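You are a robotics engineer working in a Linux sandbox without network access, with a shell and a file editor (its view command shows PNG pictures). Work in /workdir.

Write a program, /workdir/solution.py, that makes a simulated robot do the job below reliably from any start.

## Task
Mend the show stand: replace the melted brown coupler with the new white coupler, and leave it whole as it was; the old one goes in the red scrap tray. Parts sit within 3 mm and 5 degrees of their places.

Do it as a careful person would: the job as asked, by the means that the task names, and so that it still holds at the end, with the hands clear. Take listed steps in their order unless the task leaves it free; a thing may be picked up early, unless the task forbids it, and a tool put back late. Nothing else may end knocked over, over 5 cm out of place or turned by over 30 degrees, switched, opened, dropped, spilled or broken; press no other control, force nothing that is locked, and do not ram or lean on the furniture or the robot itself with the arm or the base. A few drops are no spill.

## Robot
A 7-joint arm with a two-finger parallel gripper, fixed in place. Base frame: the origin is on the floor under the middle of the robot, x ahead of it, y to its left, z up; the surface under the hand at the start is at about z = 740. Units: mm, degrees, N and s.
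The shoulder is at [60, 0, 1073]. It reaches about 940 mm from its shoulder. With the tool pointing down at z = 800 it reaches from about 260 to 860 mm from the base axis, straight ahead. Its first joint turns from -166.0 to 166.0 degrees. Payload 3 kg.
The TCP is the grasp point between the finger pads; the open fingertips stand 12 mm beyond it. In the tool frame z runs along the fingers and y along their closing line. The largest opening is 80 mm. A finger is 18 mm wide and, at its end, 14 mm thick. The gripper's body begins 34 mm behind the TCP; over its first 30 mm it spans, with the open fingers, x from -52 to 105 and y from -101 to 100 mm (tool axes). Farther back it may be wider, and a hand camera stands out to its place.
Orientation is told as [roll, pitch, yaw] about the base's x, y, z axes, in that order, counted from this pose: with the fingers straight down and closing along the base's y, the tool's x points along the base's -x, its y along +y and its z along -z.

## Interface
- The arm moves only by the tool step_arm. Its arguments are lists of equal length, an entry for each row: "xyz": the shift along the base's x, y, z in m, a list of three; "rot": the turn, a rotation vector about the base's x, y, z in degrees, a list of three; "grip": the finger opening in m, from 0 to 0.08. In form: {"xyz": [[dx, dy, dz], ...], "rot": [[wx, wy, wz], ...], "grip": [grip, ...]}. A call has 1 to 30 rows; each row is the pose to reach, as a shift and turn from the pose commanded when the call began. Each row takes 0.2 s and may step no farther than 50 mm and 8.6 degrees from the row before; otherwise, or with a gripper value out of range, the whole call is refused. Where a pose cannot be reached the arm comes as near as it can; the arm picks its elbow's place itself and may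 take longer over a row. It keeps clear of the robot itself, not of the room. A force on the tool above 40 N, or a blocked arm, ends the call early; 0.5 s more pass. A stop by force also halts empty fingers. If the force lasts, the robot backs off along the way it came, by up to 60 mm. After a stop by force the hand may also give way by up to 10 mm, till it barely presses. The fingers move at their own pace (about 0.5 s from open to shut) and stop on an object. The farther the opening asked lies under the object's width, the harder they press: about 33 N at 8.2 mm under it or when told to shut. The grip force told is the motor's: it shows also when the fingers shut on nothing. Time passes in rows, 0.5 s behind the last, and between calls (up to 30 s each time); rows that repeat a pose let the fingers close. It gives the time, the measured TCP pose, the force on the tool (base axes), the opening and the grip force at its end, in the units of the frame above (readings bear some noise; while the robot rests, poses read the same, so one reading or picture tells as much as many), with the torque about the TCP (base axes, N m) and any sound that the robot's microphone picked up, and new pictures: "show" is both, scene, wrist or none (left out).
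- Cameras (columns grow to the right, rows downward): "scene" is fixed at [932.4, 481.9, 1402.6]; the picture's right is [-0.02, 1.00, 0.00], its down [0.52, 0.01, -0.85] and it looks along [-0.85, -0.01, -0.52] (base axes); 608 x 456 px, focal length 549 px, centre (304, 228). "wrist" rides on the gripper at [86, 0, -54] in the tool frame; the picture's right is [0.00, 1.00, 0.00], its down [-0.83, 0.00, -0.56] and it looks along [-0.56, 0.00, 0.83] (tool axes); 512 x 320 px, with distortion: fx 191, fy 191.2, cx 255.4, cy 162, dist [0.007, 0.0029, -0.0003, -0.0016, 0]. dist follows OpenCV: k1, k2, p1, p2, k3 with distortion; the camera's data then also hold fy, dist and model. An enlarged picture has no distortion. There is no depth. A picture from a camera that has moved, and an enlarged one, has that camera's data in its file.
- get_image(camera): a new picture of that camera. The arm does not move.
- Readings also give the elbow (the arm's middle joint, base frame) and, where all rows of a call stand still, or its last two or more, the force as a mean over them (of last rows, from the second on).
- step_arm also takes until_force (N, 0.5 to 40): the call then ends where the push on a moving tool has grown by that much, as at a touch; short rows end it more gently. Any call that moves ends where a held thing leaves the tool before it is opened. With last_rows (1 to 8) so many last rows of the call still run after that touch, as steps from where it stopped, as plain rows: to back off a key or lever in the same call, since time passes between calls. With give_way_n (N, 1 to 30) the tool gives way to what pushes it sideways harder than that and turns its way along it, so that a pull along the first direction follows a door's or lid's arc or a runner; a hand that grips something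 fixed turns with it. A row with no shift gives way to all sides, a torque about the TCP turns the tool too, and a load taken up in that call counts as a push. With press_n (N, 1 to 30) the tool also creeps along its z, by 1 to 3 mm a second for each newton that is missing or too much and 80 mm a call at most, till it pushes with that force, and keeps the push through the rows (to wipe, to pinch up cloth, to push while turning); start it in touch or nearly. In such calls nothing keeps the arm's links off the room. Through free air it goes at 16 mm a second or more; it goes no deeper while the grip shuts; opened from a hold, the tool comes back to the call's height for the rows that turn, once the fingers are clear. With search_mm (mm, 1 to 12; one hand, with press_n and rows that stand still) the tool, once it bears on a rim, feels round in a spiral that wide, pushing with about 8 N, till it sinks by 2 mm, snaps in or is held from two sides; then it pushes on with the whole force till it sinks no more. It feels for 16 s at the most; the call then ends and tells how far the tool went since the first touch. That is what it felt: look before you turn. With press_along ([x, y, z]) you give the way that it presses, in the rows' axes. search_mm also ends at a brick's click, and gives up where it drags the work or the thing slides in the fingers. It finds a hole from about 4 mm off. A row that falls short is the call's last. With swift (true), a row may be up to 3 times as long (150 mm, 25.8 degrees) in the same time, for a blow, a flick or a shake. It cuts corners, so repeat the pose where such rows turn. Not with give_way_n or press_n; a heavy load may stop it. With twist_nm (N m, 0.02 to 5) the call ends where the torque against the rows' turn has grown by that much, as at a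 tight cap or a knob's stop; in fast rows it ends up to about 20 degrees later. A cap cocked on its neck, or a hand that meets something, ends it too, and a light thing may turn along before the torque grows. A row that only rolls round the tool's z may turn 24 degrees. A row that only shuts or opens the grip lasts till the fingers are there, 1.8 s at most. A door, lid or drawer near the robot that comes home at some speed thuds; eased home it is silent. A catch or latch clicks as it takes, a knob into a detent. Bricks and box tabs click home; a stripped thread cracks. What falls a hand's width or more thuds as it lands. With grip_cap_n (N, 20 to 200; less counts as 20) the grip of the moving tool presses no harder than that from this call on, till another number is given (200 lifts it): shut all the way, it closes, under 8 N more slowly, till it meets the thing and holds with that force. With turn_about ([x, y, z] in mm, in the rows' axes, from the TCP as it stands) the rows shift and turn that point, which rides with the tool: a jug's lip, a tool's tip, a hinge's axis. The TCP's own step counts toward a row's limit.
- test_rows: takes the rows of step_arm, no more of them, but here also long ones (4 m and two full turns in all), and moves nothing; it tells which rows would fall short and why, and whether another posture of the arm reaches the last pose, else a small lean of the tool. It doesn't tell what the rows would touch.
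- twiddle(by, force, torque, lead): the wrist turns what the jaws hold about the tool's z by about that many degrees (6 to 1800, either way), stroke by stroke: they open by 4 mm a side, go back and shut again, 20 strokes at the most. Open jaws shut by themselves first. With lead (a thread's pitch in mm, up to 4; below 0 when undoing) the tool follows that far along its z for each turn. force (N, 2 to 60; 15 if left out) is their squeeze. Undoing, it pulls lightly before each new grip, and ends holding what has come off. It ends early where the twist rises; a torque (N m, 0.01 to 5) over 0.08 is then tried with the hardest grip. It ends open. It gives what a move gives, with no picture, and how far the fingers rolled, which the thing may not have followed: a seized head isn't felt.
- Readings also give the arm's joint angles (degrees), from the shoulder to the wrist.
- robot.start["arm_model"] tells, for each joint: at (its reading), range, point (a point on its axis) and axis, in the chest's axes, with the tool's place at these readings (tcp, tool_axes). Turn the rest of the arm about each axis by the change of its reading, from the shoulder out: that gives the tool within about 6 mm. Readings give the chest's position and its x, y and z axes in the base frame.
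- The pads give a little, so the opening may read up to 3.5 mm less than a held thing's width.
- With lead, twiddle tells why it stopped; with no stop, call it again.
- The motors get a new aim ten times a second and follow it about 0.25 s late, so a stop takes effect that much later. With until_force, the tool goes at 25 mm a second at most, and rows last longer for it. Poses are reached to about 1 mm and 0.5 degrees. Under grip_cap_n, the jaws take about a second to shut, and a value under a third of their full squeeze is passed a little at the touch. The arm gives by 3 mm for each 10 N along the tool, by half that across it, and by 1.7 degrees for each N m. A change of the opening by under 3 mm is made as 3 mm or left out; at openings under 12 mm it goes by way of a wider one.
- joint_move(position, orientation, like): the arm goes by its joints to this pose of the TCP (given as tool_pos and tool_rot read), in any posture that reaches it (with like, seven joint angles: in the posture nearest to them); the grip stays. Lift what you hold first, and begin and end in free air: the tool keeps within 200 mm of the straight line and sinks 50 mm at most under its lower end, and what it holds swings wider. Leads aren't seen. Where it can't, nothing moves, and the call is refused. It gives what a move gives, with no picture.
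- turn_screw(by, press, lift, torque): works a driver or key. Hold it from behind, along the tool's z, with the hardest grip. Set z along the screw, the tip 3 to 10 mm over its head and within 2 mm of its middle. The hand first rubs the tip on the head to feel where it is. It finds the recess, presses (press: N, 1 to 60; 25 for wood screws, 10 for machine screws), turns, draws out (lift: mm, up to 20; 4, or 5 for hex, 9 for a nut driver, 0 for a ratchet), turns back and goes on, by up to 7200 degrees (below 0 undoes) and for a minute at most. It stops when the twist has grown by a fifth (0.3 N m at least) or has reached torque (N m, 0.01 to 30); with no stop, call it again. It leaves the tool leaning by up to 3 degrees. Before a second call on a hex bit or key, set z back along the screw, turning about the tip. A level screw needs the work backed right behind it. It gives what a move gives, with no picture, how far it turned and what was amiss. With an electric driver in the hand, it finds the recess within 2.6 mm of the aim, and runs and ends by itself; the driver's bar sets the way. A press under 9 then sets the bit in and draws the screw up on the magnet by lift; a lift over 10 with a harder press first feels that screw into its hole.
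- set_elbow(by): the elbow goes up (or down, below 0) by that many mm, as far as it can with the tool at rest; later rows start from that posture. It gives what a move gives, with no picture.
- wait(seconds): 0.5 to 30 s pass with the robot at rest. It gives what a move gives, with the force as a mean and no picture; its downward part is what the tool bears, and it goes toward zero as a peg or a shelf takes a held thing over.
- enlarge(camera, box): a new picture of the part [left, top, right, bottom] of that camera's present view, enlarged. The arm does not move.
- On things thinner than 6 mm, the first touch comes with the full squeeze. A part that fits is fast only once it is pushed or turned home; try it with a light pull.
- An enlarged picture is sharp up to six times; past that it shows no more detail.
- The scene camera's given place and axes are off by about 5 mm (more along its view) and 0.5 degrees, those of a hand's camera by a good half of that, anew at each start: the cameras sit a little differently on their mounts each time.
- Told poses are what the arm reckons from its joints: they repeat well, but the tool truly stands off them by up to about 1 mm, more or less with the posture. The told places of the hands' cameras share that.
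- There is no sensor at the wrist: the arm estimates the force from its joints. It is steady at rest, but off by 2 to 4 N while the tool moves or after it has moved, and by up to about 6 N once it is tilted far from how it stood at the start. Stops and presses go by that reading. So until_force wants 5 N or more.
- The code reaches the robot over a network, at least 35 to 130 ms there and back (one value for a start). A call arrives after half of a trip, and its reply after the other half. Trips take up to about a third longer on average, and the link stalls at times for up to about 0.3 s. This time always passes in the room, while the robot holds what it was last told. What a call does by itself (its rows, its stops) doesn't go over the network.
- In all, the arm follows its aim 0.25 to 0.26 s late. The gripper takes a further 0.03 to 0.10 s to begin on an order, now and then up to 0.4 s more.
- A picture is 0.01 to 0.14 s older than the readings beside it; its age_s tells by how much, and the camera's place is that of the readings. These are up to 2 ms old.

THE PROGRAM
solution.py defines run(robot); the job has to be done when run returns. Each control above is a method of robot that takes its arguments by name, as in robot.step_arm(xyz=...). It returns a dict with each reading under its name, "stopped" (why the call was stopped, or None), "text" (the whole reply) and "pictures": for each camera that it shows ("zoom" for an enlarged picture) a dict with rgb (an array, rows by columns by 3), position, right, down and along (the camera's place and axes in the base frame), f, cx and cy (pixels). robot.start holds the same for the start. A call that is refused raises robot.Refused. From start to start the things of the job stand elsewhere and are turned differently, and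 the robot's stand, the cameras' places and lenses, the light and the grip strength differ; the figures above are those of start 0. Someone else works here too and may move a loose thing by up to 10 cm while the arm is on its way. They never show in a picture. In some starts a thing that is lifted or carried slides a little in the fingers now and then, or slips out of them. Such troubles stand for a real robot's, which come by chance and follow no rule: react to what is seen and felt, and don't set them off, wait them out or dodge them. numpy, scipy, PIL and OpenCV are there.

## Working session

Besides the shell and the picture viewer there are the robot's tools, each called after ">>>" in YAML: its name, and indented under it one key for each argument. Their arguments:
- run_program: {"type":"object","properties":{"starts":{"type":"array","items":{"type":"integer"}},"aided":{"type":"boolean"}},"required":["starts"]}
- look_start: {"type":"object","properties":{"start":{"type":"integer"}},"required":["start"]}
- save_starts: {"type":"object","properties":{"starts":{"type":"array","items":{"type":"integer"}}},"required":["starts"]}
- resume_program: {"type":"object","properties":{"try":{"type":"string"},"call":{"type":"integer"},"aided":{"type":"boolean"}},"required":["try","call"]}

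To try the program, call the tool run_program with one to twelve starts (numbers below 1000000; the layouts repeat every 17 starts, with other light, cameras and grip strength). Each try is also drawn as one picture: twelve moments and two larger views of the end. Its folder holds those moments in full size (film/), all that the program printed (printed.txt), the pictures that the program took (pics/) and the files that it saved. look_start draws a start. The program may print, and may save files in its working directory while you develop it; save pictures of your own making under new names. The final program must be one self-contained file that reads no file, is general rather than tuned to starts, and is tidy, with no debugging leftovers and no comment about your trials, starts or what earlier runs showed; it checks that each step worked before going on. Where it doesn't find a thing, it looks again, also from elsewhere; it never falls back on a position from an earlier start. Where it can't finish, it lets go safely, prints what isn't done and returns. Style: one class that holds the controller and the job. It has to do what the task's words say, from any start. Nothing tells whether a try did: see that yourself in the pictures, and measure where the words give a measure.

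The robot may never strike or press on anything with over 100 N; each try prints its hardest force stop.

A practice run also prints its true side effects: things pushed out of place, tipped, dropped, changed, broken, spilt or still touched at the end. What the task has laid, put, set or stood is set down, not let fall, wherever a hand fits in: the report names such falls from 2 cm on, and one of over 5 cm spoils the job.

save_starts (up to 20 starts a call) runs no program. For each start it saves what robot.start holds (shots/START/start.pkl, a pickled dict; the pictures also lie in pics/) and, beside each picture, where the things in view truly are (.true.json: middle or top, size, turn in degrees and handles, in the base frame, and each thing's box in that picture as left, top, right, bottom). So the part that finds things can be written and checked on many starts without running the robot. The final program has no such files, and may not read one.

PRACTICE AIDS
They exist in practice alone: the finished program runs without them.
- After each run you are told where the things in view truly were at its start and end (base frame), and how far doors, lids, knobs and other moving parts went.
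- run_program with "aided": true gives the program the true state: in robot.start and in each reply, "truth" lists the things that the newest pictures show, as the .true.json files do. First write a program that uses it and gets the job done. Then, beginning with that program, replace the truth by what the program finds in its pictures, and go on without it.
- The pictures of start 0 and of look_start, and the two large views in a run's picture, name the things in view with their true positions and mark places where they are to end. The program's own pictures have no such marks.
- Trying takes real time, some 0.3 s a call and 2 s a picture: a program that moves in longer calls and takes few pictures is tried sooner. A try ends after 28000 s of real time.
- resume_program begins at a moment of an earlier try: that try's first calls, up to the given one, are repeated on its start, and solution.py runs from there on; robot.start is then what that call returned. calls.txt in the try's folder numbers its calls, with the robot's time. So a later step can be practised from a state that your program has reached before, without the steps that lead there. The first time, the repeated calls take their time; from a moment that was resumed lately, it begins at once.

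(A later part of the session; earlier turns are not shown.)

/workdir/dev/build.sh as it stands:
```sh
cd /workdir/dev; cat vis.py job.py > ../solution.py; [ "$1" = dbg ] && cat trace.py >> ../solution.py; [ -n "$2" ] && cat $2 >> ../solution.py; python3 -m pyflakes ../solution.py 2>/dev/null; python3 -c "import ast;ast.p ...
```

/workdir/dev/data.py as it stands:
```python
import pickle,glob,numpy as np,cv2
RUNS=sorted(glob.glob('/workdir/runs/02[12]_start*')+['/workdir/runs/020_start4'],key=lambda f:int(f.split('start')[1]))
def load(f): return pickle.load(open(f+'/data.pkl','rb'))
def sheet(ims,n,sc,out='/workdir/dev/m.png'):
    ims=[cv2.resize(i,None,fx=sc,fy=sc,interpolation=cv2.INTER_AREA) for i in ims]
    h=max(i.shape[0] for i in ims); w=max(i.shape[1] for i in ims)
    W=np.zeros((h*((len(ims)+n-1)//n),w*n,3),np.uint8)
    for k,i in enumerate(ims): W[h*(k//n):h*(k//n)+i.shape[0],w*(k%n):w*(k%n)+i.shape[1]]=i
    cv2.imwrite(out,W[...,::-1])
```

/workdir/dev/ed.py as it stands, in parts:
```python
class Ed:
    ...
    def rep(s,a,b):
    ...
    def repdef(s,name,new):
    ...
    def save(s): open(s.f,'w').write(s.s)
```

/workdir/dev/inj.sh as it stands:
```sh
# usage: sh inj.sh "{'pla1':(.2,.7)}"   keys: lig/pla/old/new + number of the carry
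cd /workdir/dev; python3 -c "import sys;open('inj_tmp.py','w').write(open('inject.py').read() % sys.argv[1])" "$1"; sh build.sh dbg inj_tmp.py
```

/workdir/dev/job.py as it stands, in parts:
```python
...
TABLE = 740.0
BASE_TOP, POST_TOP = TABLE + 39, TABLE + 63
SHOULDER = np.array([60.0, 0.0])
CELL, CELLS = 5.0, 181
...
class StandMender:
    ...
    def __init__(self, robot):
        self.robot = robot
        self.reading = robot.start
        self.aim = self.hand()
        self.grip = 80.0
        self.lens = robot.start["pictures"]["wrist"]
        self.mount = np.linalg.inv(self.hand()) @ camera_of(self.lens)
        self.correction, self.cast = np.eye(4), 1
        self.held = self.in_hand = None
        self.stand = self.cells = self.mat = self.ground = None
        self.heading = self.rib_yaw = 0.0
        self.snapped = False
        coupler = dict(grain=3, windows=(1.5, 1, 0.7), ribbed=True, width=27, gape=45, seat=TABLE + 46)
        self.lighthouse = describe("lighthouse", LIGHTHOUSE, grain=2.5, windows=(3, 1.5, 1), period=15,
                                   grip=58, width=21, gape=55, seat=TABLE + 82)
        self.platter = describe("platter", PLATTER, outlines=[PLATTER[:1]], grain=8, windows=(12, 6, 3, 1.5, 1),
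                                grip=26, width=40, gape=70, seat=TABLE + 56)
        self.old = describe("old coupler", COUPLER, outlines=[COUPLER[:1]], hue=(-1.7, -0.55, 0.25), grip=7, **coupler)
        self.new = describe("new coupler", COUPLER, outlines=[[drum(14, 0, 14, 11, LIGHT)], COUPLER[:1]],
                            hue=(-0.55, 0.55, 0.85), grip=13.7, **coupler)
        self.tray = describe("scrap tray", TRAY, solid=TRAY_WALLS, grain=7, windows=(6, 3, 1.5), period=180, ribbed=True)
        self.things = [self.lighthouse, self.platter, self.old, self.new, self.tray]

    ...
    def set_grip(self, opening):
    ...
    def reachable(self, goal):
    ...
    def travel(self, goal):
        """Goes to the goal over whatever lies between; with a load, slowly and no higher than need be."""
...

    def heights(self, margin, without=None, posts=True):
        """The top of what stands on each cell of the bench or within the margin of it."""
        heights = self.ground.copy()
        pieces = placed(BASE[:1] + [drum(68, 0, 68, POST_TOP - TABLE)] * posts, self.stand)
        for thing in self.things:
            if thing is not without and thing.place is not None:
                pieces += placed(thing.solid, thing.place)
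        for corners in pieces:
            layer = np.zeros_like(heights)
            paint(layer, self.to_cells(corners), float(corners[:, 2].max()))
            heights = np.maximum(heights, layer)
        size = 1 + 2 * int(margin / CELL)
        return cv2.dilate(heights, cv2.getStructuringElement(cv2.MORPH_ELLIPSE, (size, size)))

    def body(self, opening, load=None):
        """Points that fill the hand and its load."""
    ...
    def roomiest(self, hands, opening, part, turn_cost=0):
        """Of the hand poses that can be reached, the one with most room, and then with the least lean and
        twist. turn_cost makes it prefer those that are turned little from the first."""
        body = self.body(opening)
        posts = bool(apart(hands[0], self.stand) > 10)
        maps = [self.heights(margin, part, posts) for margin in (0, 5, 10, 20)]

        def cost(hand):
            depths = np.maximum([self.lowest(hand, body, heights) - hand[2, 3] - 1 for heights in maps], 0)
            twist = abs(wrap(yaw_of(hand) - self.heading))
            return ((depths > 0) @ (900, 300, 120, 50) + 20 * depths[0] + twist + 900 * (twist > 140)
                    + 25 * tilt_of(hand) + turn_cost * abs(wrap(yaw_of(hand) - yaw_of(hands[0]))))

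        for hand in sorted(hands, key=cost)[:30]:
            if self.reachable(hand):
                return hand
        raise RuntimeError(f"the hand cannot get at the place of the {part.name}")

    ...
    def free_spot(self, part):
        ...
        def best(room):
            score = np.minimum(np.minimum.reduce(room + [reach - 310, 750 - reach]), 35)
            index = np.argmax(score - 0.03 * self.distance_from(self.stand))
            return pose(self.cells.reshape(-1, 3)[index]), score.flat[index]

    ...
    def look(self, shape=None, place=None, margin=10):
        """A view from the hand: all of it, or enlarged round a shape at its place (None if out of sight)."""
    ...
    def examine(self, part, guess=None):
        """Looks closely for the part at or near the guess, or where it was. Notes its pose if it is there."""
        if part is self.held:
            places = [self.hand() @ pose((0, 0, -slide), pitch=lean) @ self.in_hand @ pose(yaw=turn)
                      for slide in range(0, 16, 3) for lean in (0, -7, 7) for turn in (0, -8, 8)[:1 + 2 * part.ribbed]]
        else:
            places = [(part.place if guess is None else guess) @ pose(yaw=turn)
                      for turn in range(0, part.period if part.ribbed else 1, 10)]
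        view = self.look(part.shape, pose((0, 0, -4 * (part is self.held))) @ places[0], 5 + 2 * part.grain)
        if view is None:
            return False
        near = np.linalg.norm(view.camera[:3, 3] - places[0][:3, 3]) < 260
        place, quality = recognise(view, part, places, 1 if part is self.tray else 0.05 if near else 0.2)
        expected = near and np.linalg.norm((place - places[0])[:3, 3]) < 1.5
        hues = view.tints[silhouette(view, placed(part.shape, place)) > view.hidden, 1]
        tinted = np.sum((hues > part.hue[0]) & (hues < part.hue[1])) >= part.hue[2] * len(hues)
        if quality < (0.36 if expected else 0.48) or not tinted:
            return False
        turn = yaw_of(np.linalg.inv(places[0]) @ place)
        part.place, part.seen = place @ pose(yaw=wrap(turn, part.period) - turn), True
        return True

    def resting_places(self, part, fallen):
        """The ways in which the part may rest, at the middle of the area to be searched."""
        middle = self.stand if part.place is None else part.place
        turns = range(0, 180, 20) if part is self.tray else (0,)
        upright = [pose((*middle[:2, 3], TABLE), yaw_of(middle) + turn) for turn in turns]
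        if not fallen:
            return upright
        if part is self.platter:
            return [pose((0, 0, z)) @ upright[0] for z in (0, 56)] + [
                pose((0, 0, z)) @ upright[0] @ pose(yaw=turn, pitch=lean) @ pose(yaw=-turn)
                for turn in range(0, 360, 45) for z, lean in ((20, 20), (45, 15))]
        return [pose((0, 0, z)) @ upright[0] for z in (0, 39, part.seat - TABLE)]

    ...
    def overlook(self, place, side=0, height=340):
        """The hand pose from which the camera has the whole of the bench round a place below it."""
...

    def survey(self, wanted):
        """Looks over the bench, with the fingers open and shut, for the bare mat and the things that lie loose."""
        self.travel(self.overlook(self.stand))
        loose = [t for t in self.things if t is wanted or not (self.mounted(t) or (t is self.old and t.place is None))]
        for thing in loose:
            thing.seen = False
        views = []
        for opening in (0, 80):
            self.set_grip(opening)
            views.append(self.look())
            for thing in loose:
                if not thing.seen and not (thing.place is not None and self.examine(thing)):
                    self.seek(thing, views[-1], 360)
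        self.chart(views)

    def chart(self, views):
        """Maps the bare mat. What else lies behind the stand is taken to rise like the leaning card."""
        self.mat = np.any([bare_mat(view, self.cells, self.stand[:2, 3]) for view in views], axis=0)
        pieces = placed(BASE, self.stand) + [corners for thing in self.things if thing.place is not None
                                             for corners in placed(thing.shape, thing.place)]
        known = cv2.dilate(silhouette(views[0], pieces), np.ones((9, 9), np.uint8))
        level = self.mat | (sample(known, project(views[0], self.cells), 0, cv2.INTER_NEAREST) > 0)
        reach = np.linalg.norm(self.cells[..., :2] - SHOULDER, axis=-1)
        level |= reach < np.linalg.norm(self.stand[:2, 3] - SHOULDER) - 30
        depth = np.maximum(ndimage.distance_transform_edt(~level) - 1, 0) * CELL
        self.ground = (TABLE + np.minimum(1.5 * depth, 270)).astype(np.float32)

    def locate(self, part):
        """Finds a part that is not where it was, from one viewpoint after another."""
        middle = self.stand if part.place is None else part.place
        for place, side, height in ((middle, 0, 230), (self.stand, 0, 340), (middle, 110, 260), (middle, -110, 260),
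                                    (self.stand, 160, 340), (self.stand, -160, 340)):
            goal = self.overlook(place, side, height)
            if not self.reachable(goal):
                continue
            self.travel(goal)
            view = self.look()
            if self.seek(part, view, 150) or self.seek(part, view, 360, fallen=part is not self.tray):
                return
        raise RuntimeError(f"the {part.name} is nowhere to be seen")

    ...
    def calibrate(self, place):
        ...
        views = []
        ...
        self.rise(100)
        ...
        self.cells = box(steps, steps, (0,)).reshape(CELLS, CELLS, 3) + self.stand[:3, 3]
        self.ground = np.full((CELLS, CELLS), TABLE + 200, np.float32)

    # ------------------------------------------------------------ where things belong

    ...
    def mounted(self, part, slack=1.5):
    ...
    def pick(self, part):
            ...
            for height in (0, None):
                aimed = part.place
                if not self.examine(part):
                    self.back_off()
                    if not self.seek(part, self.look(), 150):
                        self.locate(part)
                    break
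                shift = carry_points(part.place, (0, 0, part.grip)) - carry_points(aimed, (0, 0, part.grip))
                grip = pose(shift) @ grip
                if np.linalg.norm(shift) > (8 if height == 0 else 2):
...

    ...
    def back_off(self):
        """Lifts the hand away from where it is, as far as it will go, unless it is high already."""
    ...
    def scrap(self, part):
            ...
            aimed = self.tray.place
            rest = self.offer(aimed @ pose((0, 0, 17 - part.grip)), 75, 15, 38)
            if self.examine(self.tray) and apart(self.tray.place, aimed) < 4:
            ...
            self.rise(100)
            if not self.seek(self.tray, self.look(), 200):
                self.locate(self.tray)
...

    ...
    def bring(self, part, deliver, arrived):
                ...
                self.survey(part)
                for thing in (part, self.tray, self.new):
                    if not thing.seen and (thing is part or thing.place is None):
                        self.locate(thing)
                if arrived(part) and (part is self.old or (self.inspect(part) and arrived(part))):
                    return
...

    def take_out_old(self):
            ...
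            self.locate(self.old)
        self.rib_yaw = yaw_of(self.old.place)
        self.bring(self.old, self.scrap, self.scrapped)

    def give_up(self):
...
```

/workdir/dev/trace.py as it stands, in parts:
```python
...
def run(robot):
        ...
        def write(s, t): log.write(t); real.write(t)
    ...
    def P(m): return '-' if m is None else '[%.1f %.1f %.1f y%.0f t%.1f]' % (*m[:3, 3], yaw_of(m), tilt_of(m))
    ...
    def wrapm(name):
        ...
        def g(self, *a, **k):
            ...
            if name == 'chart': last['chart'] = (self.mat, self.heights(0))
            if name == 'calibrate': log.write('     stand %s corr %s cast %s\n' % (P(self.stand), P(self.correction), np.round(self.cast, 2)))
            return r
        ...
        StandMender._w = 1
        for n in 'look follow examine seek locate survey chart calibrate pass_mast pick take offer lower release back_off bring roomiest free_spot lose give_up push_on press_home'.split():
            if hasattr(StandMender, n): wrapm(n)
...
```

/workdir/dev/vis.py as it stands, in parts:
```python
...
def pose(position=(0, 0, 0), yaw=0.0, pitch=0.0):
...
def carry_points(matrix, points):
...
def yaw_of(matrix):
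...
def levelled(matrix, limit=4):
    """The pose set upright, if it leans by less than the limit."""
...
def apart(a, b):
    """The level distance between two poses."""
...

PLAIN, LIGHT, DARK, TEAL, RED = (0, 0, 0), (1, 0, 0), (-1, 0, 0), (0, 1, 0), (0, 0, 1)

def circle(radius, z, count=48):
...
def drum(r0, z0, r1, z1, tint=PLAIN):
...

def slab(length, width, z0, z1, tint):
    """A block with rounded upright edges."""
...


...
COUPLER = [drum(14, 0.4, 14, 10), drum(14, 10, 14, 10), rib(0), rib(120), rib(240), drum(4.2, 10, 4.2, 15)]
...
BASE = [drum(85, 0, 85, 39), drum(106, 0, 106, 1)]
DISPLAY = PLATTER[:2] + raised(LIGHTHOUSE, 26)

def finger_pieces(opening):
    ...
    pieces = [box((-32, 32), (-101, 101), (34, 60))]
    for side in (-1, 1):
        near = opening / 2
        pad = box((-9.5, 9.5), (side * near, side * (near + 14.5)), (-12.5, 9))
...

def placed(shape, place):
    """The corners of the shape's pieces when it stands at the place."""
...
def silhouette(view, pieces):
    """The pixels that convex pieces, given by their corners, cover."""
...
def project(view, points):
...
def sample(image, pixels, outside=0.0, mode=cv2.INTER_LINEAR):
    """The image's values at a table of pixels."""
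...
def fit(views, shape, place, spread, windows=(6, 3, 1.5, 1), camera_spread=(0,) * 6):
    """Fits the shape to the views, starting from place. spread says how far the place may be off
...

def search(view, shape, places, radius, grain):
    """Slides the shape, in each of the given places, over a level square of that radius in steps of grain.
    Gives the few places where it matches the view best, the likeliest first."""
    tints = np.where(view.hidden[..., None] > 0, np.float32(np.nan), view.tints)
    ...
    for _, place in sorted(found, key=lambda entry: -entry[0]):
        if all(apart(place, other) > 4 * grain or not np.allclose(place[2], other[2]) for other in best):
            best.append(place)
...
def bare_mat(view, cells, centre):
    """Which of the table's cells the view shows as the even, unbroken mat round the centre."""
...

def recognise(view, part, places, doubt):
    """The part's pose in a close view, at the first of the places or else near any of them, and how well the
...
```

View /workdir/dev/m.png

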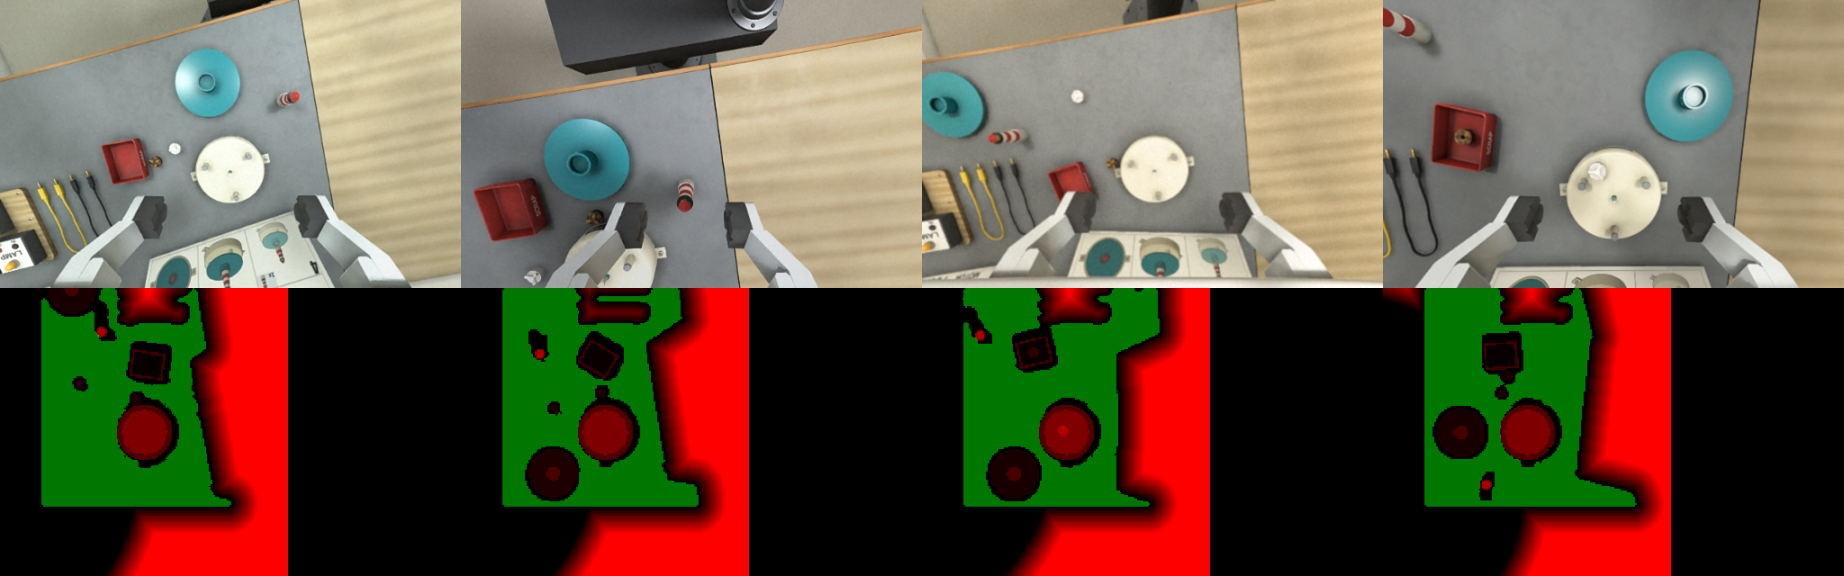

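```bash
cd /workdir/dev; python3 - <<'P' 2>/dev/null
import re,glob,numpy as np
# far-view quality of true finds (in survey)
R={}
for f in glob.glob('../runs/0[23][089]_*/log.txt'):
    far=False
    for l in open(f):
        if '> survey' in l: far=True
        if '> chart' in l: far=False
        m=re.search(r'examine (\w+).*-> True q([\d.]+)',l)
        if m: R.setdefault((m[1],far),[]).append(float(m[2]))
for k,v in sorted(R.items()): print(k,len(v),np.percentile(v,(0,2,10,50)).round(2))
P
python3 - <<'P'
import cv2,glob,json
from data import sheet
f=sorted(glob.glob('../runs/030_start218/pics/*'))
print(len(f),f[-4:]); print(open(f[-2]).read()[:600] if f[-2].endswith('json') else '')
P
```

```text
('lighthouse', False) 227 [0.65 0.68 0.7  0.79]
('lighthouse', True) 171 [0.67 0.68 0.73 0.79]
('new', False) 111 [0.54 0.55 0.61 0.69]
('new', True) 135 [0.57 0.6  0.66 0.71]
('old', False) 172 [0.46 0.49 0.65 0.71]
('old', True) 128 [0.49 0.62 0.71 0.77]
('platter', False) 237 [0.66 0.8  0.83 0.87]
('platter', True) 127 [0.64 0.64 0.74 0.9 ]
('scrap', False) 16 [0.56 0.58 0.64 0.73]
('scrap', True) 188 [0.54 0.61 0.67 0.82]
372 ['../runs/030_start218/pics/327_zoom.json', '../runs/030_start218/pics/327_zoom.png', '../runs/030_start218/pics/328_zoom.json', '../runs/030_start218/pics/328_zoom.png']
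{"position": [220.2, 560.5, 1165.9], "right": [-0.9997, 0.0218, 0.0089], "down": [0.023, 0.9866, 0.1617], "along": [-0.0052, 0.1618, -0.9868], "f": 1147.5, "cx": -586.0, "cy": 473.7, "age_s": 0.12}
```

```bash
cd /workdir/dev; python3 - <<'P'
from ed import Ed
e=Ed('vis.py')
e.rep("PLAIN, LIGHT, DARK, TEAL, RED = (0, 0, 0), (1, 0, 0), (-1, 0, 0), (0, 1, 0), (0, 0, 1)",
      "PLAIN, LIGHT, DARK, TEAL, BROWN, RED = (0, 0, 0), (1, 0, 0), (-1, 0, 0), (0, 1, 0), (0, -1, 0), (0, 0, 1)")
e.rep("DISPLAY = ",'''POSTS = [(circle(6, 0, 16) + (59, 0, 0), 0, 0)] * 0
DISPLAY = ''') if 0 else None
e.rep('''def slab(''','''def post(yaw):
    return carry_points(pose(yaw=yaw), drum(6, 39, 6, 63)[0] + (59, 0, 0)), PLAIN, 51


def slab(''')
e.rep("DISPLAY = ","POSTS = [post(0), post(120), post(240), drum(3, 39, 3, 56)]\nPOST_CIRCLE = [drum(68, 0, 68, 63)]\nDISPLAY = ")
e.rep('''def search(view, shape, places, radius, grain):
    """Slides the shape, in each of the given places, over a level square of that radius in steps of grain.
    Gives the few places where it matches the view best, the likeliest first."""''','''def search(view, shape, places, radius, grain, likely=lambda place: True):
    """Slides the shape, in each of the given places, over a level square of that radius in steps of grain.
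    Gives the few likely places where it matches the view best, the very best first."""''')
e.rep('''        if all(apart(place, other) > 4 * grain or not np.allclose(place[2], other[2]) for other in best):''',
'''        if all(apart(place, b) > 4 * grain or not np.allclose(place[2], b[2]) for b in best) and likely(place):''')
e.rep('''def recognise(''','''def has_hue(view, part, place):
    """Whether enough of what the view shows of the part at that place is of the part's colour."""
    low, high, share = part.hue
    hues = view.tints[silhouette(view, placed(part.shape, place)) > view.hidden, 1]
    return np.sum((hues > low) & (hues < high)) >= share * len(hues)


def recognise(''')
e.rep('''    for side in (-1, 1):
        for z in range(-12, 35, 4):''','''    for side in (-1, 1):
        for z in range(-12, 35, 4):''')
e.save()
e=Ed('job.py')
e.rep("BASE_TOP, POST_TOP = TABLE + 39, TABLE + 63\n","")
e.rep("width=27, gape=45, seat=TABLE + 46)","grip=13.7, width=27, gape=42,\n                       seat=TABLE + 46)")
e.rep('''outlines=[COUPLER[:1]], hue=(-1.7, -0.55, 0.25), grip=7, **coupler)''','''outlines=[[drum(14, 0, 14, 11, BROWN)], COUPLER[:1]],
                            hue=(-1.5, -0.5, 0.25), **coupler)''')
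e.rep("hue=(-0.55, 0.55, 0.85), grip=13.7, **coupler)","hue=(-0.5, 0.5, 0.8), **coupler)")
e.rep("without=None, posts=True):","without=None, posts=POST_CIRCLE):")
e.rep("placed(BASE[:1] + [drum(68, 0, 68, POST_TOP - TABLE)] * posts, self.stand)","placed(BASE[:1] + posts, self.stand)")
e.rep('''        body = self.body(opening)
        posts = bool(apart(hands[0], self.stand) > 10)
        maps = [self.heights(margin, part, posts) for margin in (0, 5, 10, 20)]
''','''        body = np.vstack([self.body(opening), np.linspace(self.mount[:3, 3], (0, 0, 0), 20)])
        maps = [self.heights(margin, part, POSTS[:3 if apart(hands[0], self.stand) < 10 else 4])
                for margin in (0, 5, 10, 20)]
''')
e.rep("np.minimum.reduce(room + [reach - 310, 750 - reach]), 35)","np.minimum.reduce(room + [reach - 310, 750 - reach]), 20)")
e.rep('''        hues = view.tints[silhouette(view, placed(part.shape, place)) > view.hidden, 1]
        tinted = np.sum((hues > part.hue[0]) & (hues < part.hue[1])) >= part.hue[2] * len(hues)
        if quality < (0.36 if expected else 0.48) or not tinted:''','''        if quality < (0.38 if expected else 0.52) or not has_hue(view, part, place):''')
e.repdef('resting_places','''
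    def resting_places(self, part, middle, fallen):
        """The ways in which the part may rest at the middle: on the table or, if it has fallen, on the stand."""
        upright = pose((*middle[:2, 3], TABLE), self.heading if part.place is None else yaw_of(part.place))
        if part is self.tray:
            return [upright @ pose(yaw=turn) for turn in range(0, 180, 20)]
        if not fallen:
            return [upright]
        places = [pose((0, 0, z)) @ upright for z in (0, 39, part.seat - TABLE)]
        if part is self.platter:
            places += [pose((0, 0, z)) @ upright @ pose(yaw=turn, pitch=lean) @ pose(yaw=-turn)
                       for turn in range(0, 360, 45) for z, lean in ((20, 20), (45, 15))]
        return places
''')
e.repdef('seek','''
    def seek(self, part, middle, radius, fallen=False):
        """Searches that far round the middle for the part, and looks closely at whatever is like it."""
        def likely(place):
            borne = part is self.platter or (place[2, 3] > TABLE + 10) == (apart(place, self.stand) < 88)
            return borne and has_hue(view, part, place)

        places = self.resting_places(part, middle, fallen)
        view = self.look([drum(radius, 0, radius, 40)], places[0])
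        return view is not None and any(self.examine(part, place) for shape in part.outlines
                                        for place in search(view, shape, places, radius, part.grain, likely)[:3])
''')
e.repdef('survey','''
    def survey(self, wanted):
        """Looks over the bench, with the fingers shut and open, for the bare mat and the things that lie loose."""
        self.travel(self.overlook(self.stand))
        loose = [t for t in self.things if t is wanted or not (self.mounted(t) or (t is self.old and t.place is None))]
        for thing in loose:
            thing.seen = False
        views = []
        for opening in (0, 80):
            self.set_grip(opening)
            views.append(self.look())
            for thing in loose:
                if not thing.seen and not (thing.place is not None and self.examine(thing)):
                    self.seek(thing, self.stand, 360)
        self.chart(views)
        for thing in loose:
            if not thing.seen and (thing is wanted or thing.place is None):
                self.locate(thing)
                self.chart(views)
''')
e.repdef('chart','''
    def chart(self, views):
        """Maps the bare mat. What else lies behind the stand is taken to rise like the leaning card."""
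        pieces = placed(BASE, self.stand) + [corners for thing in self.things if thing.place is not None
                                             for corners in placed(thing.shape, thing.place)]
        known = cv2.dilate(silhouette(views[0], pieces), np.ones((9, 9), np.uint8))
        known = sample(known, project(views[0], self.cells), 0, cv2.INTER_NEAREST) > 0
        self.mat = np.any([bare_mat(view, self.cells, self.stand[:2, 3]) for view in views], axis=0) | (self.mat & known)
        reach = np.linalg.norm(self.cells[..., :2] - SHOULDER, axis=-1)
        level = self.mat | known | (reach < np.linalg.norm(self.stand[:2, 3] - SHOULDER) - 30)
        depth = np.maximum(ndimage.distance_transform_edt(~level) - 1, 0) * CELL
        self.ground = (TABLE + np.minimum(1.5 * depth, 270)).astype(np.float32)
''')
e.rep("self.stand = self.cells = self.mat = self.ground = None","self.stand = self.cells = None\n        self.mat = np.zeros((CELLS, CELLS), bool)\n        self.ground = np.full((CELLS, CELLS), TABLE + 200, np.float32)")
e.rep('''        self.ground = np.full((CELLS, CELLS), TABLE + 200, np.float32)

    # ---''','''
    def find_posts(self):
        """Turns the stand's pose so that its three posts are where the camera sees them."""
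        view = self.look(BASE[:1], self.stand)
        fits = [fit([view], POSTS[:3], self.stand @ pose(yaw=turn), (0, 0, 0, 0, 0, 6)) for turn in range(0, 120, 8)]
        self.stand = max(fits, key=lambda result: result[2])[0]

    # ---''')
e.repdef('locate','''
    def locate(self, part):
        """Finds a part that is not where it was, from one viewpoint after another."""
        middle = self.stand if part.place is None else part.place
        for place, side, height in ((middle, 0, 230), (self.stand, 0, 260), (middle, 110, 260), (middle, -110, 260),
                                    (self.stand, 160, 340), (self.stand, -160, 340)):
            goal = self.overlook(place, side, height)
            if self.reachable(goal):
                self.travel(goal)
                if self.seek(part, place, 120, fallen=True) or self.seek(part, self.stand, 400, fallen=True):
                    return
        raise RuntimeError(f"the {part.name} is nowhere to be seen")
''')
e.repdef('grips','''
    def grip_point(self, part):
        """Where the part is taken. On the shaft, the fingertips have room to reach down past the coupler."""
        return carry_points(part.place, (0, 0, 7 if part.ribbed and self.mounted(part) else part.grip))

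    def grips(self, part):
        """The hand poses that hold the part across its axis."""
        place = levelled(part.place)
        frame = pose(self.grip_point(part) - place[:3, 3]) @ place @ pose(yaw=self.heading - yaw_of(place))
        return [frame @ pose((0, 0, 1.5 * (lean != 0)), turn, lean) for lean in (0, -20) for turn in range(0, 360, 15)]
''')
e.rep('''                aimed = part.place
                if not self.examine(part):
                    self.back_off()
                    if not self.seek(part, self.look(), 150):
                        self.locate(part)
                    break
                shift = carry_points(part.place, (0, 0, part.grip)) - carry_points(aimed, (0, 0, part.grip))
''','''                aimed = self.grip_point(part)
                if not self.examine(part):
                    self.back_off()
                    if not self.seek(part, part.place, 130):
                        self.locate(part)
                    break
                shift = self.grip_point(part) - aimed
''')
e.rep("pose((0, 0, 17 - part.grip))","pose((0, 0, 9))")
e.rep("self.seek(self.tray, self.look(), 200)","self.seek(self.tray, aimed, 170)")
e.rep('''                for thing in (part, self.tray, self.new):
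                    if not thing.seen and (thing is part or thing.place is None):
                        self.locate(thing)
''','')
e.rep('''        self.rib_yaw = yaw_of(self.old.place)
''','''        self.rib_yaw = yaw_of(self.old.place)
        self.find_posts()
''')
e.save()
e=Ed('trace.py')
e.rep("            if name == 'calibrate'","            if name == 'find_posts': log.write('     posts %s ribs %.1f\\n' % (P(self.stand), self.rib_yaw))\n            if name == 'calibrate'")
e.rep("'look follow","'find_posts look follow")
e.save()
P
sh inj.sh "{'old1':(.05,.9),'new1':(.2,1)}"
```

```text
1112 ../solution.py
```

>>> run_program:
  starts: [212,214,215,217,218]

```text
start 212: the program ran to its end; ended at 301 s after 255 calls; force stops 0; side effects: none; picture: runs/031_start212/film.png
truly, at the start (base frame, mm): new white coupler middle [329.0, 507.0, 747.0], turned 124.0 degrees; teal platter middle [210.0, 590.0, 814.0], turned 0.0 degrees; model lighthouse middle [210.0, 590.0, 866.0], turned 0.0 degrees; scrap tray top [451.0, 507.0, 744.0], turned -94.0 degrees
truly, at the end (base frame, mm): teal platter middle [210.0, 590.0, 814.0], turned 0.0 degrees; model lighthouse middle [210.0, 590.0, 866.0], turned -1.0 degrees; melted brown coupler middle [450.0, 508.0, 751.0], turned -154.0 degrees; scrap tray top [451.0, 507.0, 744.0], turned -94.0 degrees; red scrap tray middle [451.0, 507.0, 755.0], turned -94.0 degrees; show stand leaflet middle [273.0, 863.0, 873.0], turned 6.0 degrees
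INJECTED drop of old coupler [439.4, 509.4, 826.8]
Trying again: the old coupler slipped out of the fingers
INJECTED drop of new coupler [292.8, 532.6, 828.5]
Trying again: the new coupler slipped out of the fingers
The stand is mended.

start 214: the program ran to its end; ended at 175 s after 209 calls; force stops 0; side effects: none; picture: runs/031_start214/film.png
truly, at the start (base frame, mm): new white coupler middle [325.0, 595.0, 747.0], turned -147.0 degrees; teal platter middle [160.0, 590.0, 814.0], turned 0.0 degrees; model lighthouse middle [160.0, 590.0, 866.0], turned 0.0 degrees; scrap tray top [311.0, 446.0, 744.0], turned -91.0 degrees; red scrap tray middle [311.0, 446.0, 755.0], turned -91.0 degrees
truly, at the end (base frame, mm): new white coupler middle [325.0, 595.0, 747.0], turned -147.0 degrees; teal platter middle [86.0, 411.0, 757.0], turned 0.0 degrees; model lighthouse middle [-20.0, 666.0, 784.0], turned 0.0 degrees; melted brown coupler middle [255.0, 509.0, 754.0], turned -57.0 degrees; scrap tray top [312.0, 446.0, 744.0], turned -91.0 degrees; red scrap tray middle [312.0, 446.0, 755.0], turned -91.0 degrees; black plug middle [514.0, 533.0, 746.0], turned 0.0 degrees; black plug middle [557.0, 533.0, 746.0], turned 0.0 degrees; black lead middle [535.0, 645.0, 743.0]; yellow plug middle [599.0, 533.0, 746.0], turned 0.0 degrees
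INJECTED drop of old coupler [236.5, 517.4, 827.0]
Trying again: the old coupler slipped out of the fingers
Stopped: the old coupler is nowhere to be seen. Not done: put the old coupler in the tray, push the new coupler on, put the platter back, put the lighthouse back, check the tray.

start 215: the program ran to its end; ended at 296 s after 285 calls; force stops 0; side effects: show worn was dropped, not set down; picture: runs/031_start215/film.png
truly, at the start (base frame, mm): new white coupler middle [311.0, 438.0, 747.0], turned -75.0 degrees; teal platter middle [160.0, 640.0, 814.0], turned 0.0 degrees; model lighthouse middle [160.0, 640.0, 866.0], turned 0.0 degrees; scrap tray top [372.0, 648.0, 744.0], turned -81.0 degrees
truly, at the end (base frame, mm): teal platter middle [161.0, 640.0, 814.0], turned 1.0 degrees; model lighthouse middle [161.0, 640.0, 866.0], turned 0.0 degrees; melted brown coupler middle [356.0, 625.0, 751.0], turned -41.0 degrees; scrap tray top [372.0, 648.0, 744.0], turned -81.0 degrees; red scrap tray middle [372.0, 648.0, 755.0], turned -81.0 degrees; show stand leaflet middle [193.0, 919.0, 873.0], turned -11.0 degrees
INJECTED drop of old coupler [371.9, 649.9, 829.9]
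Trying again: the old coupler slipped out of the fingers
INJECTED drop of new coupler [160.3, 640.0, 823.4]
Trying again: the new coupler slipped out of the fingers
The stand is mended.

start 217: the program ran to its end; ended at 351 s after 379 calls; force stops 0; side effects: none; picture: runs/031_start217/film.png
truly, at the start (base frame, mm): new white coupler middle [289.0, 728.0, 747.0], turned -15.0 degrees; teal platter middle [160.0, 690.0, 814.0], turned 0.0 degrees; model lighthouse middle [160.0, 690.0, 866.0], turned 0.0 degrees; scrap tray top [411.0, 631.0, 744.0], turned 132.0 degrees; red scrap tray middle [411.0, 631.0, 755.0], turned 132.0 degrees
truly, at the end (base frame, mm): 
INJECTED drop of old coupler [298.7, 658.0, 826.3]
Trying again: the old coupler slipped out of the fingers
INJECTED drop of new coupler [195.7, 699.4, 828.5]
Trying again: the new coupler slipped out of the fingers
The stand is mended.

start 218: the program ran to its end; ended at 469 s after 420 calls; force stops 0; side effects: none; picture: runs/031_start218/film.png
truly, at the start (base frame, mm): new white coupler middle [148.0, 521.0, 747.0], turned -10.0 degrees; teal platter middle [60.0, 690.0, 814.0], turned 0.0 degrees; model lighthouse middle [60.0, 690.0, 866.0], turned 0.0 degrees; scrap tray top [312.0, 587.0, 744.0], turned -104.0 degrees
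truly, at the end (base frame, mm): teal platter middle [60.0, 690.0, 814.0], turned 0.0 degrees; model lighthouse middle [60.0, 689.0, 866.0], turned 0.0 degrees; melted brown coupler middle [313.0, 589.0, 751.0], turned 152.0 degrees; scrap tray top [313.0, 587.0, 744.0], turned -104.0 degrees; show stand leaflet middle [90.0, 953.0, 873.0], turned -1.0 degrees; red scrap tray middle [313.0, 587.0, 755.0], turned -104.0 degrees
INJECTED drop of old coupler [312.7, 587.4, 830.9]
Trying again: the old coupler slipped out of the fingers
Trying again: the old coupler found nothing to rest on
Trying again: the old coupler found nothing to rest on
INJECTED drop of new coupler [64.8, 667.4, 828.9]
Trying again: the new coupler slipped out of the fingers
The stand is mended.
```

```bash
cd /workdir/dev; grep -h posts ../runs/031_*/log.txt | grep ribs; echo 217; tail -32 ../runs/031_start217/log.txt | cut -c1-140; echo 218; grep -A48 "INJECTED drop of old" ../runs/031_start218/log.txt | cut -c1-170
```

```text
     posts [210.1 589.7 740.0 y91 t0.0] ribs -0.2
     posts [160.3 589.7 740.0 y91 t0.0] ribs -0.5
     posts [159.7 640.0 740.0 y91 t0.0] ribs -0.5
     posts [160.5 689.4 740.0 y91 t0.0] ribs -0.5
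     posts [60.4 689.6 740.0 y89 t0.0] ribs -0.5
217
     #156 examine old coupler -> False q0.46 [413.1 629.6 749.5 y-37 t0.5]
317 > seek old coupler [160.5 689.4 740.0 y91 t0.0]
     #157 examine old coupler [-61.5 659.4 740.0 y-35 t0.0] -> False q0.30 [-59.9 659.0 740.0 y-29 t0.0]
     #158 examine old coupler [187.5 947.4 740.0 y-35 t0.0] -> False q0.34 [191.4 945.9 740.0 y44 t0.0]
     #159 examine old coupler [427.5 581.4 740.0 y-35 t0.0] -> False q0.36 [420.0 583.7 740.0 y73 t0.0]
     #160 examine old coupler [-61.5 659.4 740.0 y-35 t0.0] -> False q0.39 [-56.0 656.7 740.0 y-34 t0.0]
     #161 examine old coupler [472.5 623.4 740.0 y-35 t0.0] -> False q0.39 [472.8 623.0 740.0 y-30 t0.0]
     #162 examine old coupler [436.5 590.4 740.0 y-35 t0.0] -> False q0.36 [432.3 585.8 740.0 y15 t0.0]
317 > chart 
     joints [77.8, 33.3, 5.9, 67.1, -2.8, 104.9, 1.0]
317 > pick lighthouse
     roomiest [-29.1 644.6 797.8 y97 t0.0]
     #163 examine lighthouse -> True q0.84 [-29.7 644.5 739.8 y97 t0.3]
     follow {'until_force': 9} [-29.6 645.0 798.5 y97 t0.3] F[1.1, -0.6, 3.1] op54.9  
     #164 examine lighthouse -> True q0.70 [-29.6 644.3 739.8 y97 t0.3]
329 > take lighthouse
     #165 examine lighthouse -> True q0.81 [-30.1 644.4 754.7 y97 t1.7] inhand [0.2 -0.3 -57.0 y-0 t2.0] op20.7
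332 > offer [161.0 690.0 822.0 y82 t0.0] 
     roomiest [160.7 689.9 879.0 y83 t0.0]
     #166 examine lighthouse -> True q0.79 [161.3 689.2 845.3 y83 t2.1] inhand [-0.3 -0.4 -57.0 y-0 t2.0] op20.7
338 > lower [161.0 690.0 822.0 y82 t0.0] 
     follow {'until_force': 6} [161.0 691.2 880.4 y83 t0.1] F[0.5, -0.7, 1.9] op20.7 stopped in row 11: the force on the tool changed by as 
     #167 examine lighthouse -> True q0.80 [161.2 690.5 823.0 y83 t0.8] inhand [-0.8 -0.2 -57.4 y-0 t0.7] op20.7
342 > release 
     #168 examine lighthouse -> True q0.79 [161.3 689.9 823.0 y83 t0.8]
345 > bring old coupler 
345 > survey old coupler
     #169 examine old coupler -> True q0.56 [412.7 629.3 749.5 y-24 t0.5]
     #170 examine scrap tray -> True q0.82 [413.3 630.7 740.0 y132 t0.0]
350 > chart 
     joints [77.4, 33.0, 6.4, 67.6, -2.9, 104.6, 1.3]
The stand is mended.
218
INJECTED drop of old coupler [312.7, 587.4, 830.9]
115 > lose 
Trying again: the old coupler slipped out of the fingers
117 > back_off 
119 > survey old coupler
     #26 examine lighthouse -> True q0.83 [-130.4 644.6 740.0 y118 t0.9]
     #27 examine platter -> True q0.89 [-14.2 511.3 743.1 y89 t0.9]
     #28 examine old coupler -> False q0.14 [304.9 595.9 823.9 y96 t0.3]
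123 > seek old coupler [60.4 689.6 740.0 y89 t0.0]
     #29 examine old coupler [249.4 605.6 740.0 y46 t0.0] -> True q0.73 [248.4 604.4 740.0 y127 t0.0]
     #30 examine new coupler -> True q0.78 [148.3 520.6 740.0 y112 t0.0]
     #31 examine scrap tray -> True q0.80 [313.0 587.2 740.0 y-104 t0.0]
127 > chart 
     joints [82.2, 31.5, 11.0, 70.4, -3.9, 103.5, 4.2]
127 > pick old coupler
     roomiest [248.4 604.4 753.7 y179 t0.0]
     #32 examine old coupler -> True q0.63 [248.3 604.6 740.0 y17 t0.0]
     follow {'until_force': 9} [248.0 604.7 753.6 y178 t0.1] F[0.2, -0.8, -0.8] op42.0  
     #33 examine old coupler -> False q0.27 [248.4 604.4 740.0 y16 t0.0]
137 > back_off 
140 > seek old coupler [248.3 604.6 740.0 y17 t0.0]
     #34 examine old coupler [284.3 640.6 740.0 y17 t0.0] -> False q0.13 [288.1 633.6 740.0 y115 t0.0]
     #35 examine old coupler [350.3 544.6 740.0 y17 t0.0] -> False q0.28 [348.1 546.9 740.2 y113 t0.1]
     #36 examine old coupler [266.3 607.6 740.0 y17 t0.0] -> False q0.19 [262.1 600.5 740.0 y89 t0.0]
     #37 examine old coupler [320.3 529.6 740.0 y17 t0.0] -> False q0.17 [325.4 532.1 740.0 y77 t0.0]
     #38 examine old coupler [251.3 607.6 740.0 y17 t0.0] -> True q0.59 [248.3 604.5 740.0 y17 t0.0]
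     roomiest [248.3 604.5 753.7 y179 t0.0]
     #39 examine old coupler -> True q0.63 [248.5 604.5 740.0 y17 t0.0]
     follow {'until_force': 9} [249.0 604.4 753.0 y179 t0.1] F[0.5, -0.9, -0.8] op42.0  
     #40 examine old coupler -> False q0.26 [248.3 604.6 740.0 y17 t0.0]
148 > back_off 
151 > seek old coupler [248.5 604.5 740.0 y17 t0.0]
     #41 examine old coupler [284.5 640.5 740.0 y17 t0.0] -> False q0.12 [287.1 633.8 740.0 y118 t0.0]
     #42 examine old coupler [350.5 547.5 740.0 y17 t0.0] -> False q0.26 [349.2 551.0 740.0 y87 t0.0]
     #43 examine old coupler [266.5 604.5 740.0 y17 t0.0] -> False q0.17 [262.1 600.0 740.0 y76 t0.0]
     #44 examine old coupler [326.5 529.5 740.0 y17 t0.0] -> False q0.17 [326.3 526.6 740.0 y106 t0.0]
     #45 examine old coupler [257.5 607.5 740.0 y17 t0.0] -> True q0.63 [248.7 604.6 740.0 y17 t0.0]
     roomiest [248.7 604.6 753.7 y179 t0.0]
     #46 examine old coupler -> True q0.65 [248.6 604.6 740.0 y17 t0.0]
     follow {'until_force': 9} [248.2 604.6 753.8 y179 t0.1] F[-0.4, 0.7, -0.4] op42.0  
     #47 examine old coupler -> False q0.25 [248.2 604.5 740.0 y16 t0.0]
160 > back_off 
162 > seek old coupler [248.6 604.6 740.0 y17 t0.0]
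     #48 examine old coupler [284.6 640.6 740.0 y17 t0.0] -> False q0.10 [285.8 639.9 740.0 y21 t0.0]
     #49 examine old coupler [332.6 526.6 740.0 y17 t0.0] -> False q0.16 [327.7 531.0 740.0 y77 t0.0]
     #50 examine old coupler [350.6 547.6 740.0 y17 t0.0] -> False q0.24 [348.0 546.6 740.0 y127 t0.0]
     #51 examine old coupler [317.6 529.6 740.0 y17 t0.0] -> False q0.21 [326.2 531.1 740.0 y77 t0.0]
     #52 examine old coupler [251.6 607.6 740.0 y17 t0.0] -> False q0.52 [247.0 604.8 738.6 y127 t0.9]
     #53 examine old coupler [338.6 532.6 740.0 y17 t0.0] -> False q0.18 [334.7 532.1 740.0 y45 t0.0]
```

View /workdir/runs/031_start217/film.png

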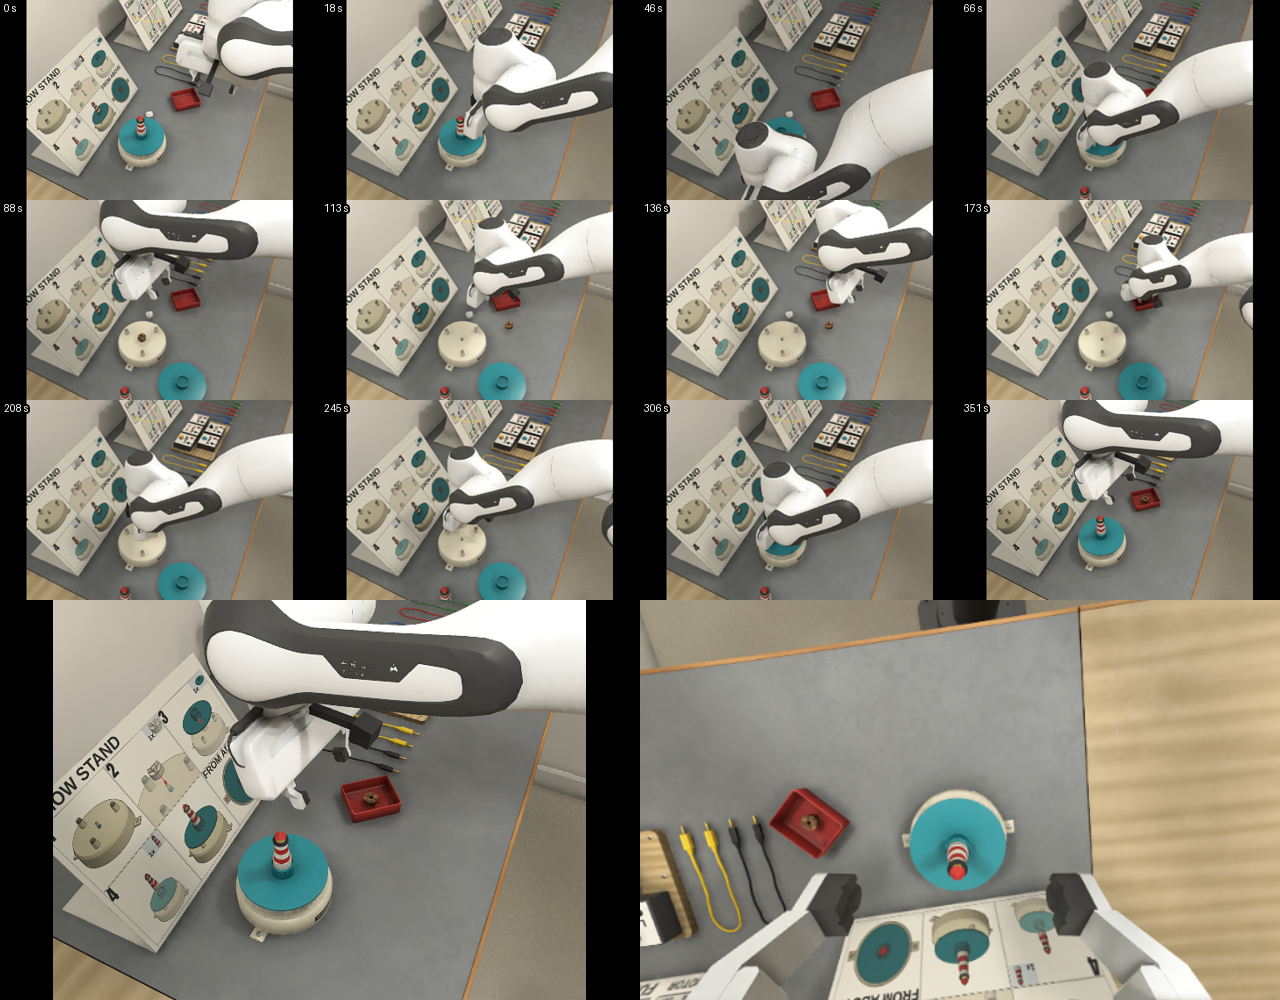

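```bash
cd /workdir/dev; grep -A14 "> lose" ../runs/031_start214/log.txt | cut -c1-150; grep -E "examine new|lose|Trying|roomiest" ../runs/031_start218/log.txt | tail -32 | cut -c1-150 | head -24;  python3 - <<'P'
import pickle,cv2,numpy as np,re
from data import sheet
def sh(r,i): return cv2.imdecode(pickle.load(open(f'../runs/{r}/trace.pkl','rb'))['shots'][i],1)[...,::-1]
t=open('../runs/031_start214/log.txt').read()
ids=[int(m[1]) for m in re.finditer(r'#(\d+) examine old coupler \[(\S+) (\S+)',t) if abs(float(m[2])-255)<14 and abs(float(m[3])-509)<14]
print(ids)
sheet([sh('031_start218',i) for i in (29,32,33)]+[sh('031_start217',169)]+[sh('031_start214',i) for i in ids[:8:2]],4,0.9)
P
```

```text
107 > lose 
Trying again: the old coupler slipped out of the fingers
109 > back_off 
111 > survey old coupler
     #26 examine lighthouse -> True q0.88 [-19.1 666.2 739.8 y81 t0.1]
     #27 examine platter -> True q0.86 [86.2 411.5 743.1 y81 t0.9]
     #28 examine old coupler -> False q0.25 [237.0 507.9 820.1 y14 t2.0]
114 > seek old coupler [160.3 589.7 740.0 y91 t0.0]
     #29 examine old coupler [-49.7 706.7 740.0 y-23 t0.0] -> False q0.39 [-43.5 697.4 740.0 y77 t0.0]
     #30 examine old coupler [259.3 508.7 740.0 y-23 t0.0] -> False q0.37 [259.2 508.7 740.0 y-25 t0.0]
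     #31 examine old coupler [286.3 406.7 740.0 y-23 t0.0] -> False q0.30 [283.3 408.2 740.0 y85 t0.0]
     #32 examine old coupler [-46.7 700.7 740.0 y-23 t0.0] -> False q0.42 [-43.6 697.4 740.0 y76 t0.0]
     #33 examine old coupler [259.3 511.7 740.0 y-23 t0.0] -> False q0.34 [258.6 510.7 740.0 y-5 t0.0]
     #34 examine old coupler [346.3 406.7 740.0 y-23 t0.0] -> False q0.16 [345.8 407.5 740.0 y-21 t0.0]
     #35 examine new coupler -> True q0.84 [325.6 594.4 740.0 y93 t0.0]
     #109 examine new coupler -> True q0.71 [112.6 446.8 740.2 y108 t0.3]
     #110 examine new coupler -> True q0.67 [112.9 447.1 753.6 y108 t0.3] hue -0.24 -0.23 -0.17 inhand [-0.3 -0.1 -13.9 y19 t0.3] op26.8
     roomiest [60.3 689.9 799.9 y100 t0.0]
348 > lose 
Trying again: the new coupler slipped out of the fingers
     #114 examine new coupler -> False q0.10 [64.7 667.5 815.0 y117 t0.4]
     #115 examine new coupler [198.4 869.6 740.0 y119 t0.0] -> False q0.24 [202.7 864.9 740.0 y130 t0.0]
     #116 examine new coupler [99.4 1004.6 740.0 y119 t0.0] -> False q0.30 [99.3 994.8 740.0 y-137 t0.0]
     #117 examine new coupler [255.4 866.6 740.0 y119 t0.0] -> False q0.16 [255.6 866.9 740.0 y121 t0.0]
     #118 examine new coupler [54.4 338.6 740.0 y119 t0.0] -> False q0.25 [54.2 341.9 740.0 y-134 t0.0]
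     #119 examine new coupler [408.4 638.6 740.0 y119 t0.0] -> False q0.18 [406.3 635.6 740.0 y178 t0.0]
     #120 examine new coupler [204.4 866.6 740.0 y119 t0.0] -> False q0.30 [213.4 859.9 740.0 y128 t0.0]
     #122 examine new coupler -> False q0.10 [64.7 667.6 815.0 y118 t0.4]
     #123 examine new coupler [255.4 866.6 740.0 y119 t0.0] -> False q0.20 [254.7 867.2 740.0 y125 t0.0]
     #124 examine new coupler [99.4 1004.6 740.0 y119 t0.0] -> False q0.38 [94.5 995.0 740.0 y-154 t0.0]
     #125 examine new coupler [123.4 1004.6 740.0 y119 t0.0] -> False q0.20 [121.2 998.1 740.0 y-170 t0.0]
     #126 examine new coupler [96.4 980.6 740.0 y119 t0.0] -> False q0.46 [94.9 973.1 740.0 y137 t0.0]
     #127 examine new coupler [408.4 638.6 740.0 y119 t0.0] -> False q0.20 [410.7 645.4 740.0 y-132 t0.0]
     #128 examine new coupler [54.4 338.6 740.0 y119 t0.0] -> False q0.20 [54.2 338.3 740.0 y124 t0.0]
     #129 examine new coupler [71.0 619.1 779.0 y119 t0.0] -> True q0.74 [71.3 618.9 779.0 y116 t0.0]
     roomiest [71.3 618.9 792.7 y89 t0.0]
     #130 examine new coupler -> True q0.62 [71.5 619.1 779.0 y116 t0.0]
     #131 examine new coupler -> True q0.69 [71.5 618.8 780.0 y116 t0.5]
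     #132 examine new coupler -> True q0.62 [71.6 619.2 802.1 y116 t0.5] hue -0.25 -0.21 -0.15 inhand [-0.2 -0.3 -12.7 y27 t0.3] op27.0
[30, 33, 40, 42, 44, 47, 52, 55, 56, 57, 59, 61, 64, 68, 70, 74, 76, 79, 84, 88, 89, 91, 94, 96, 97, 102]
```

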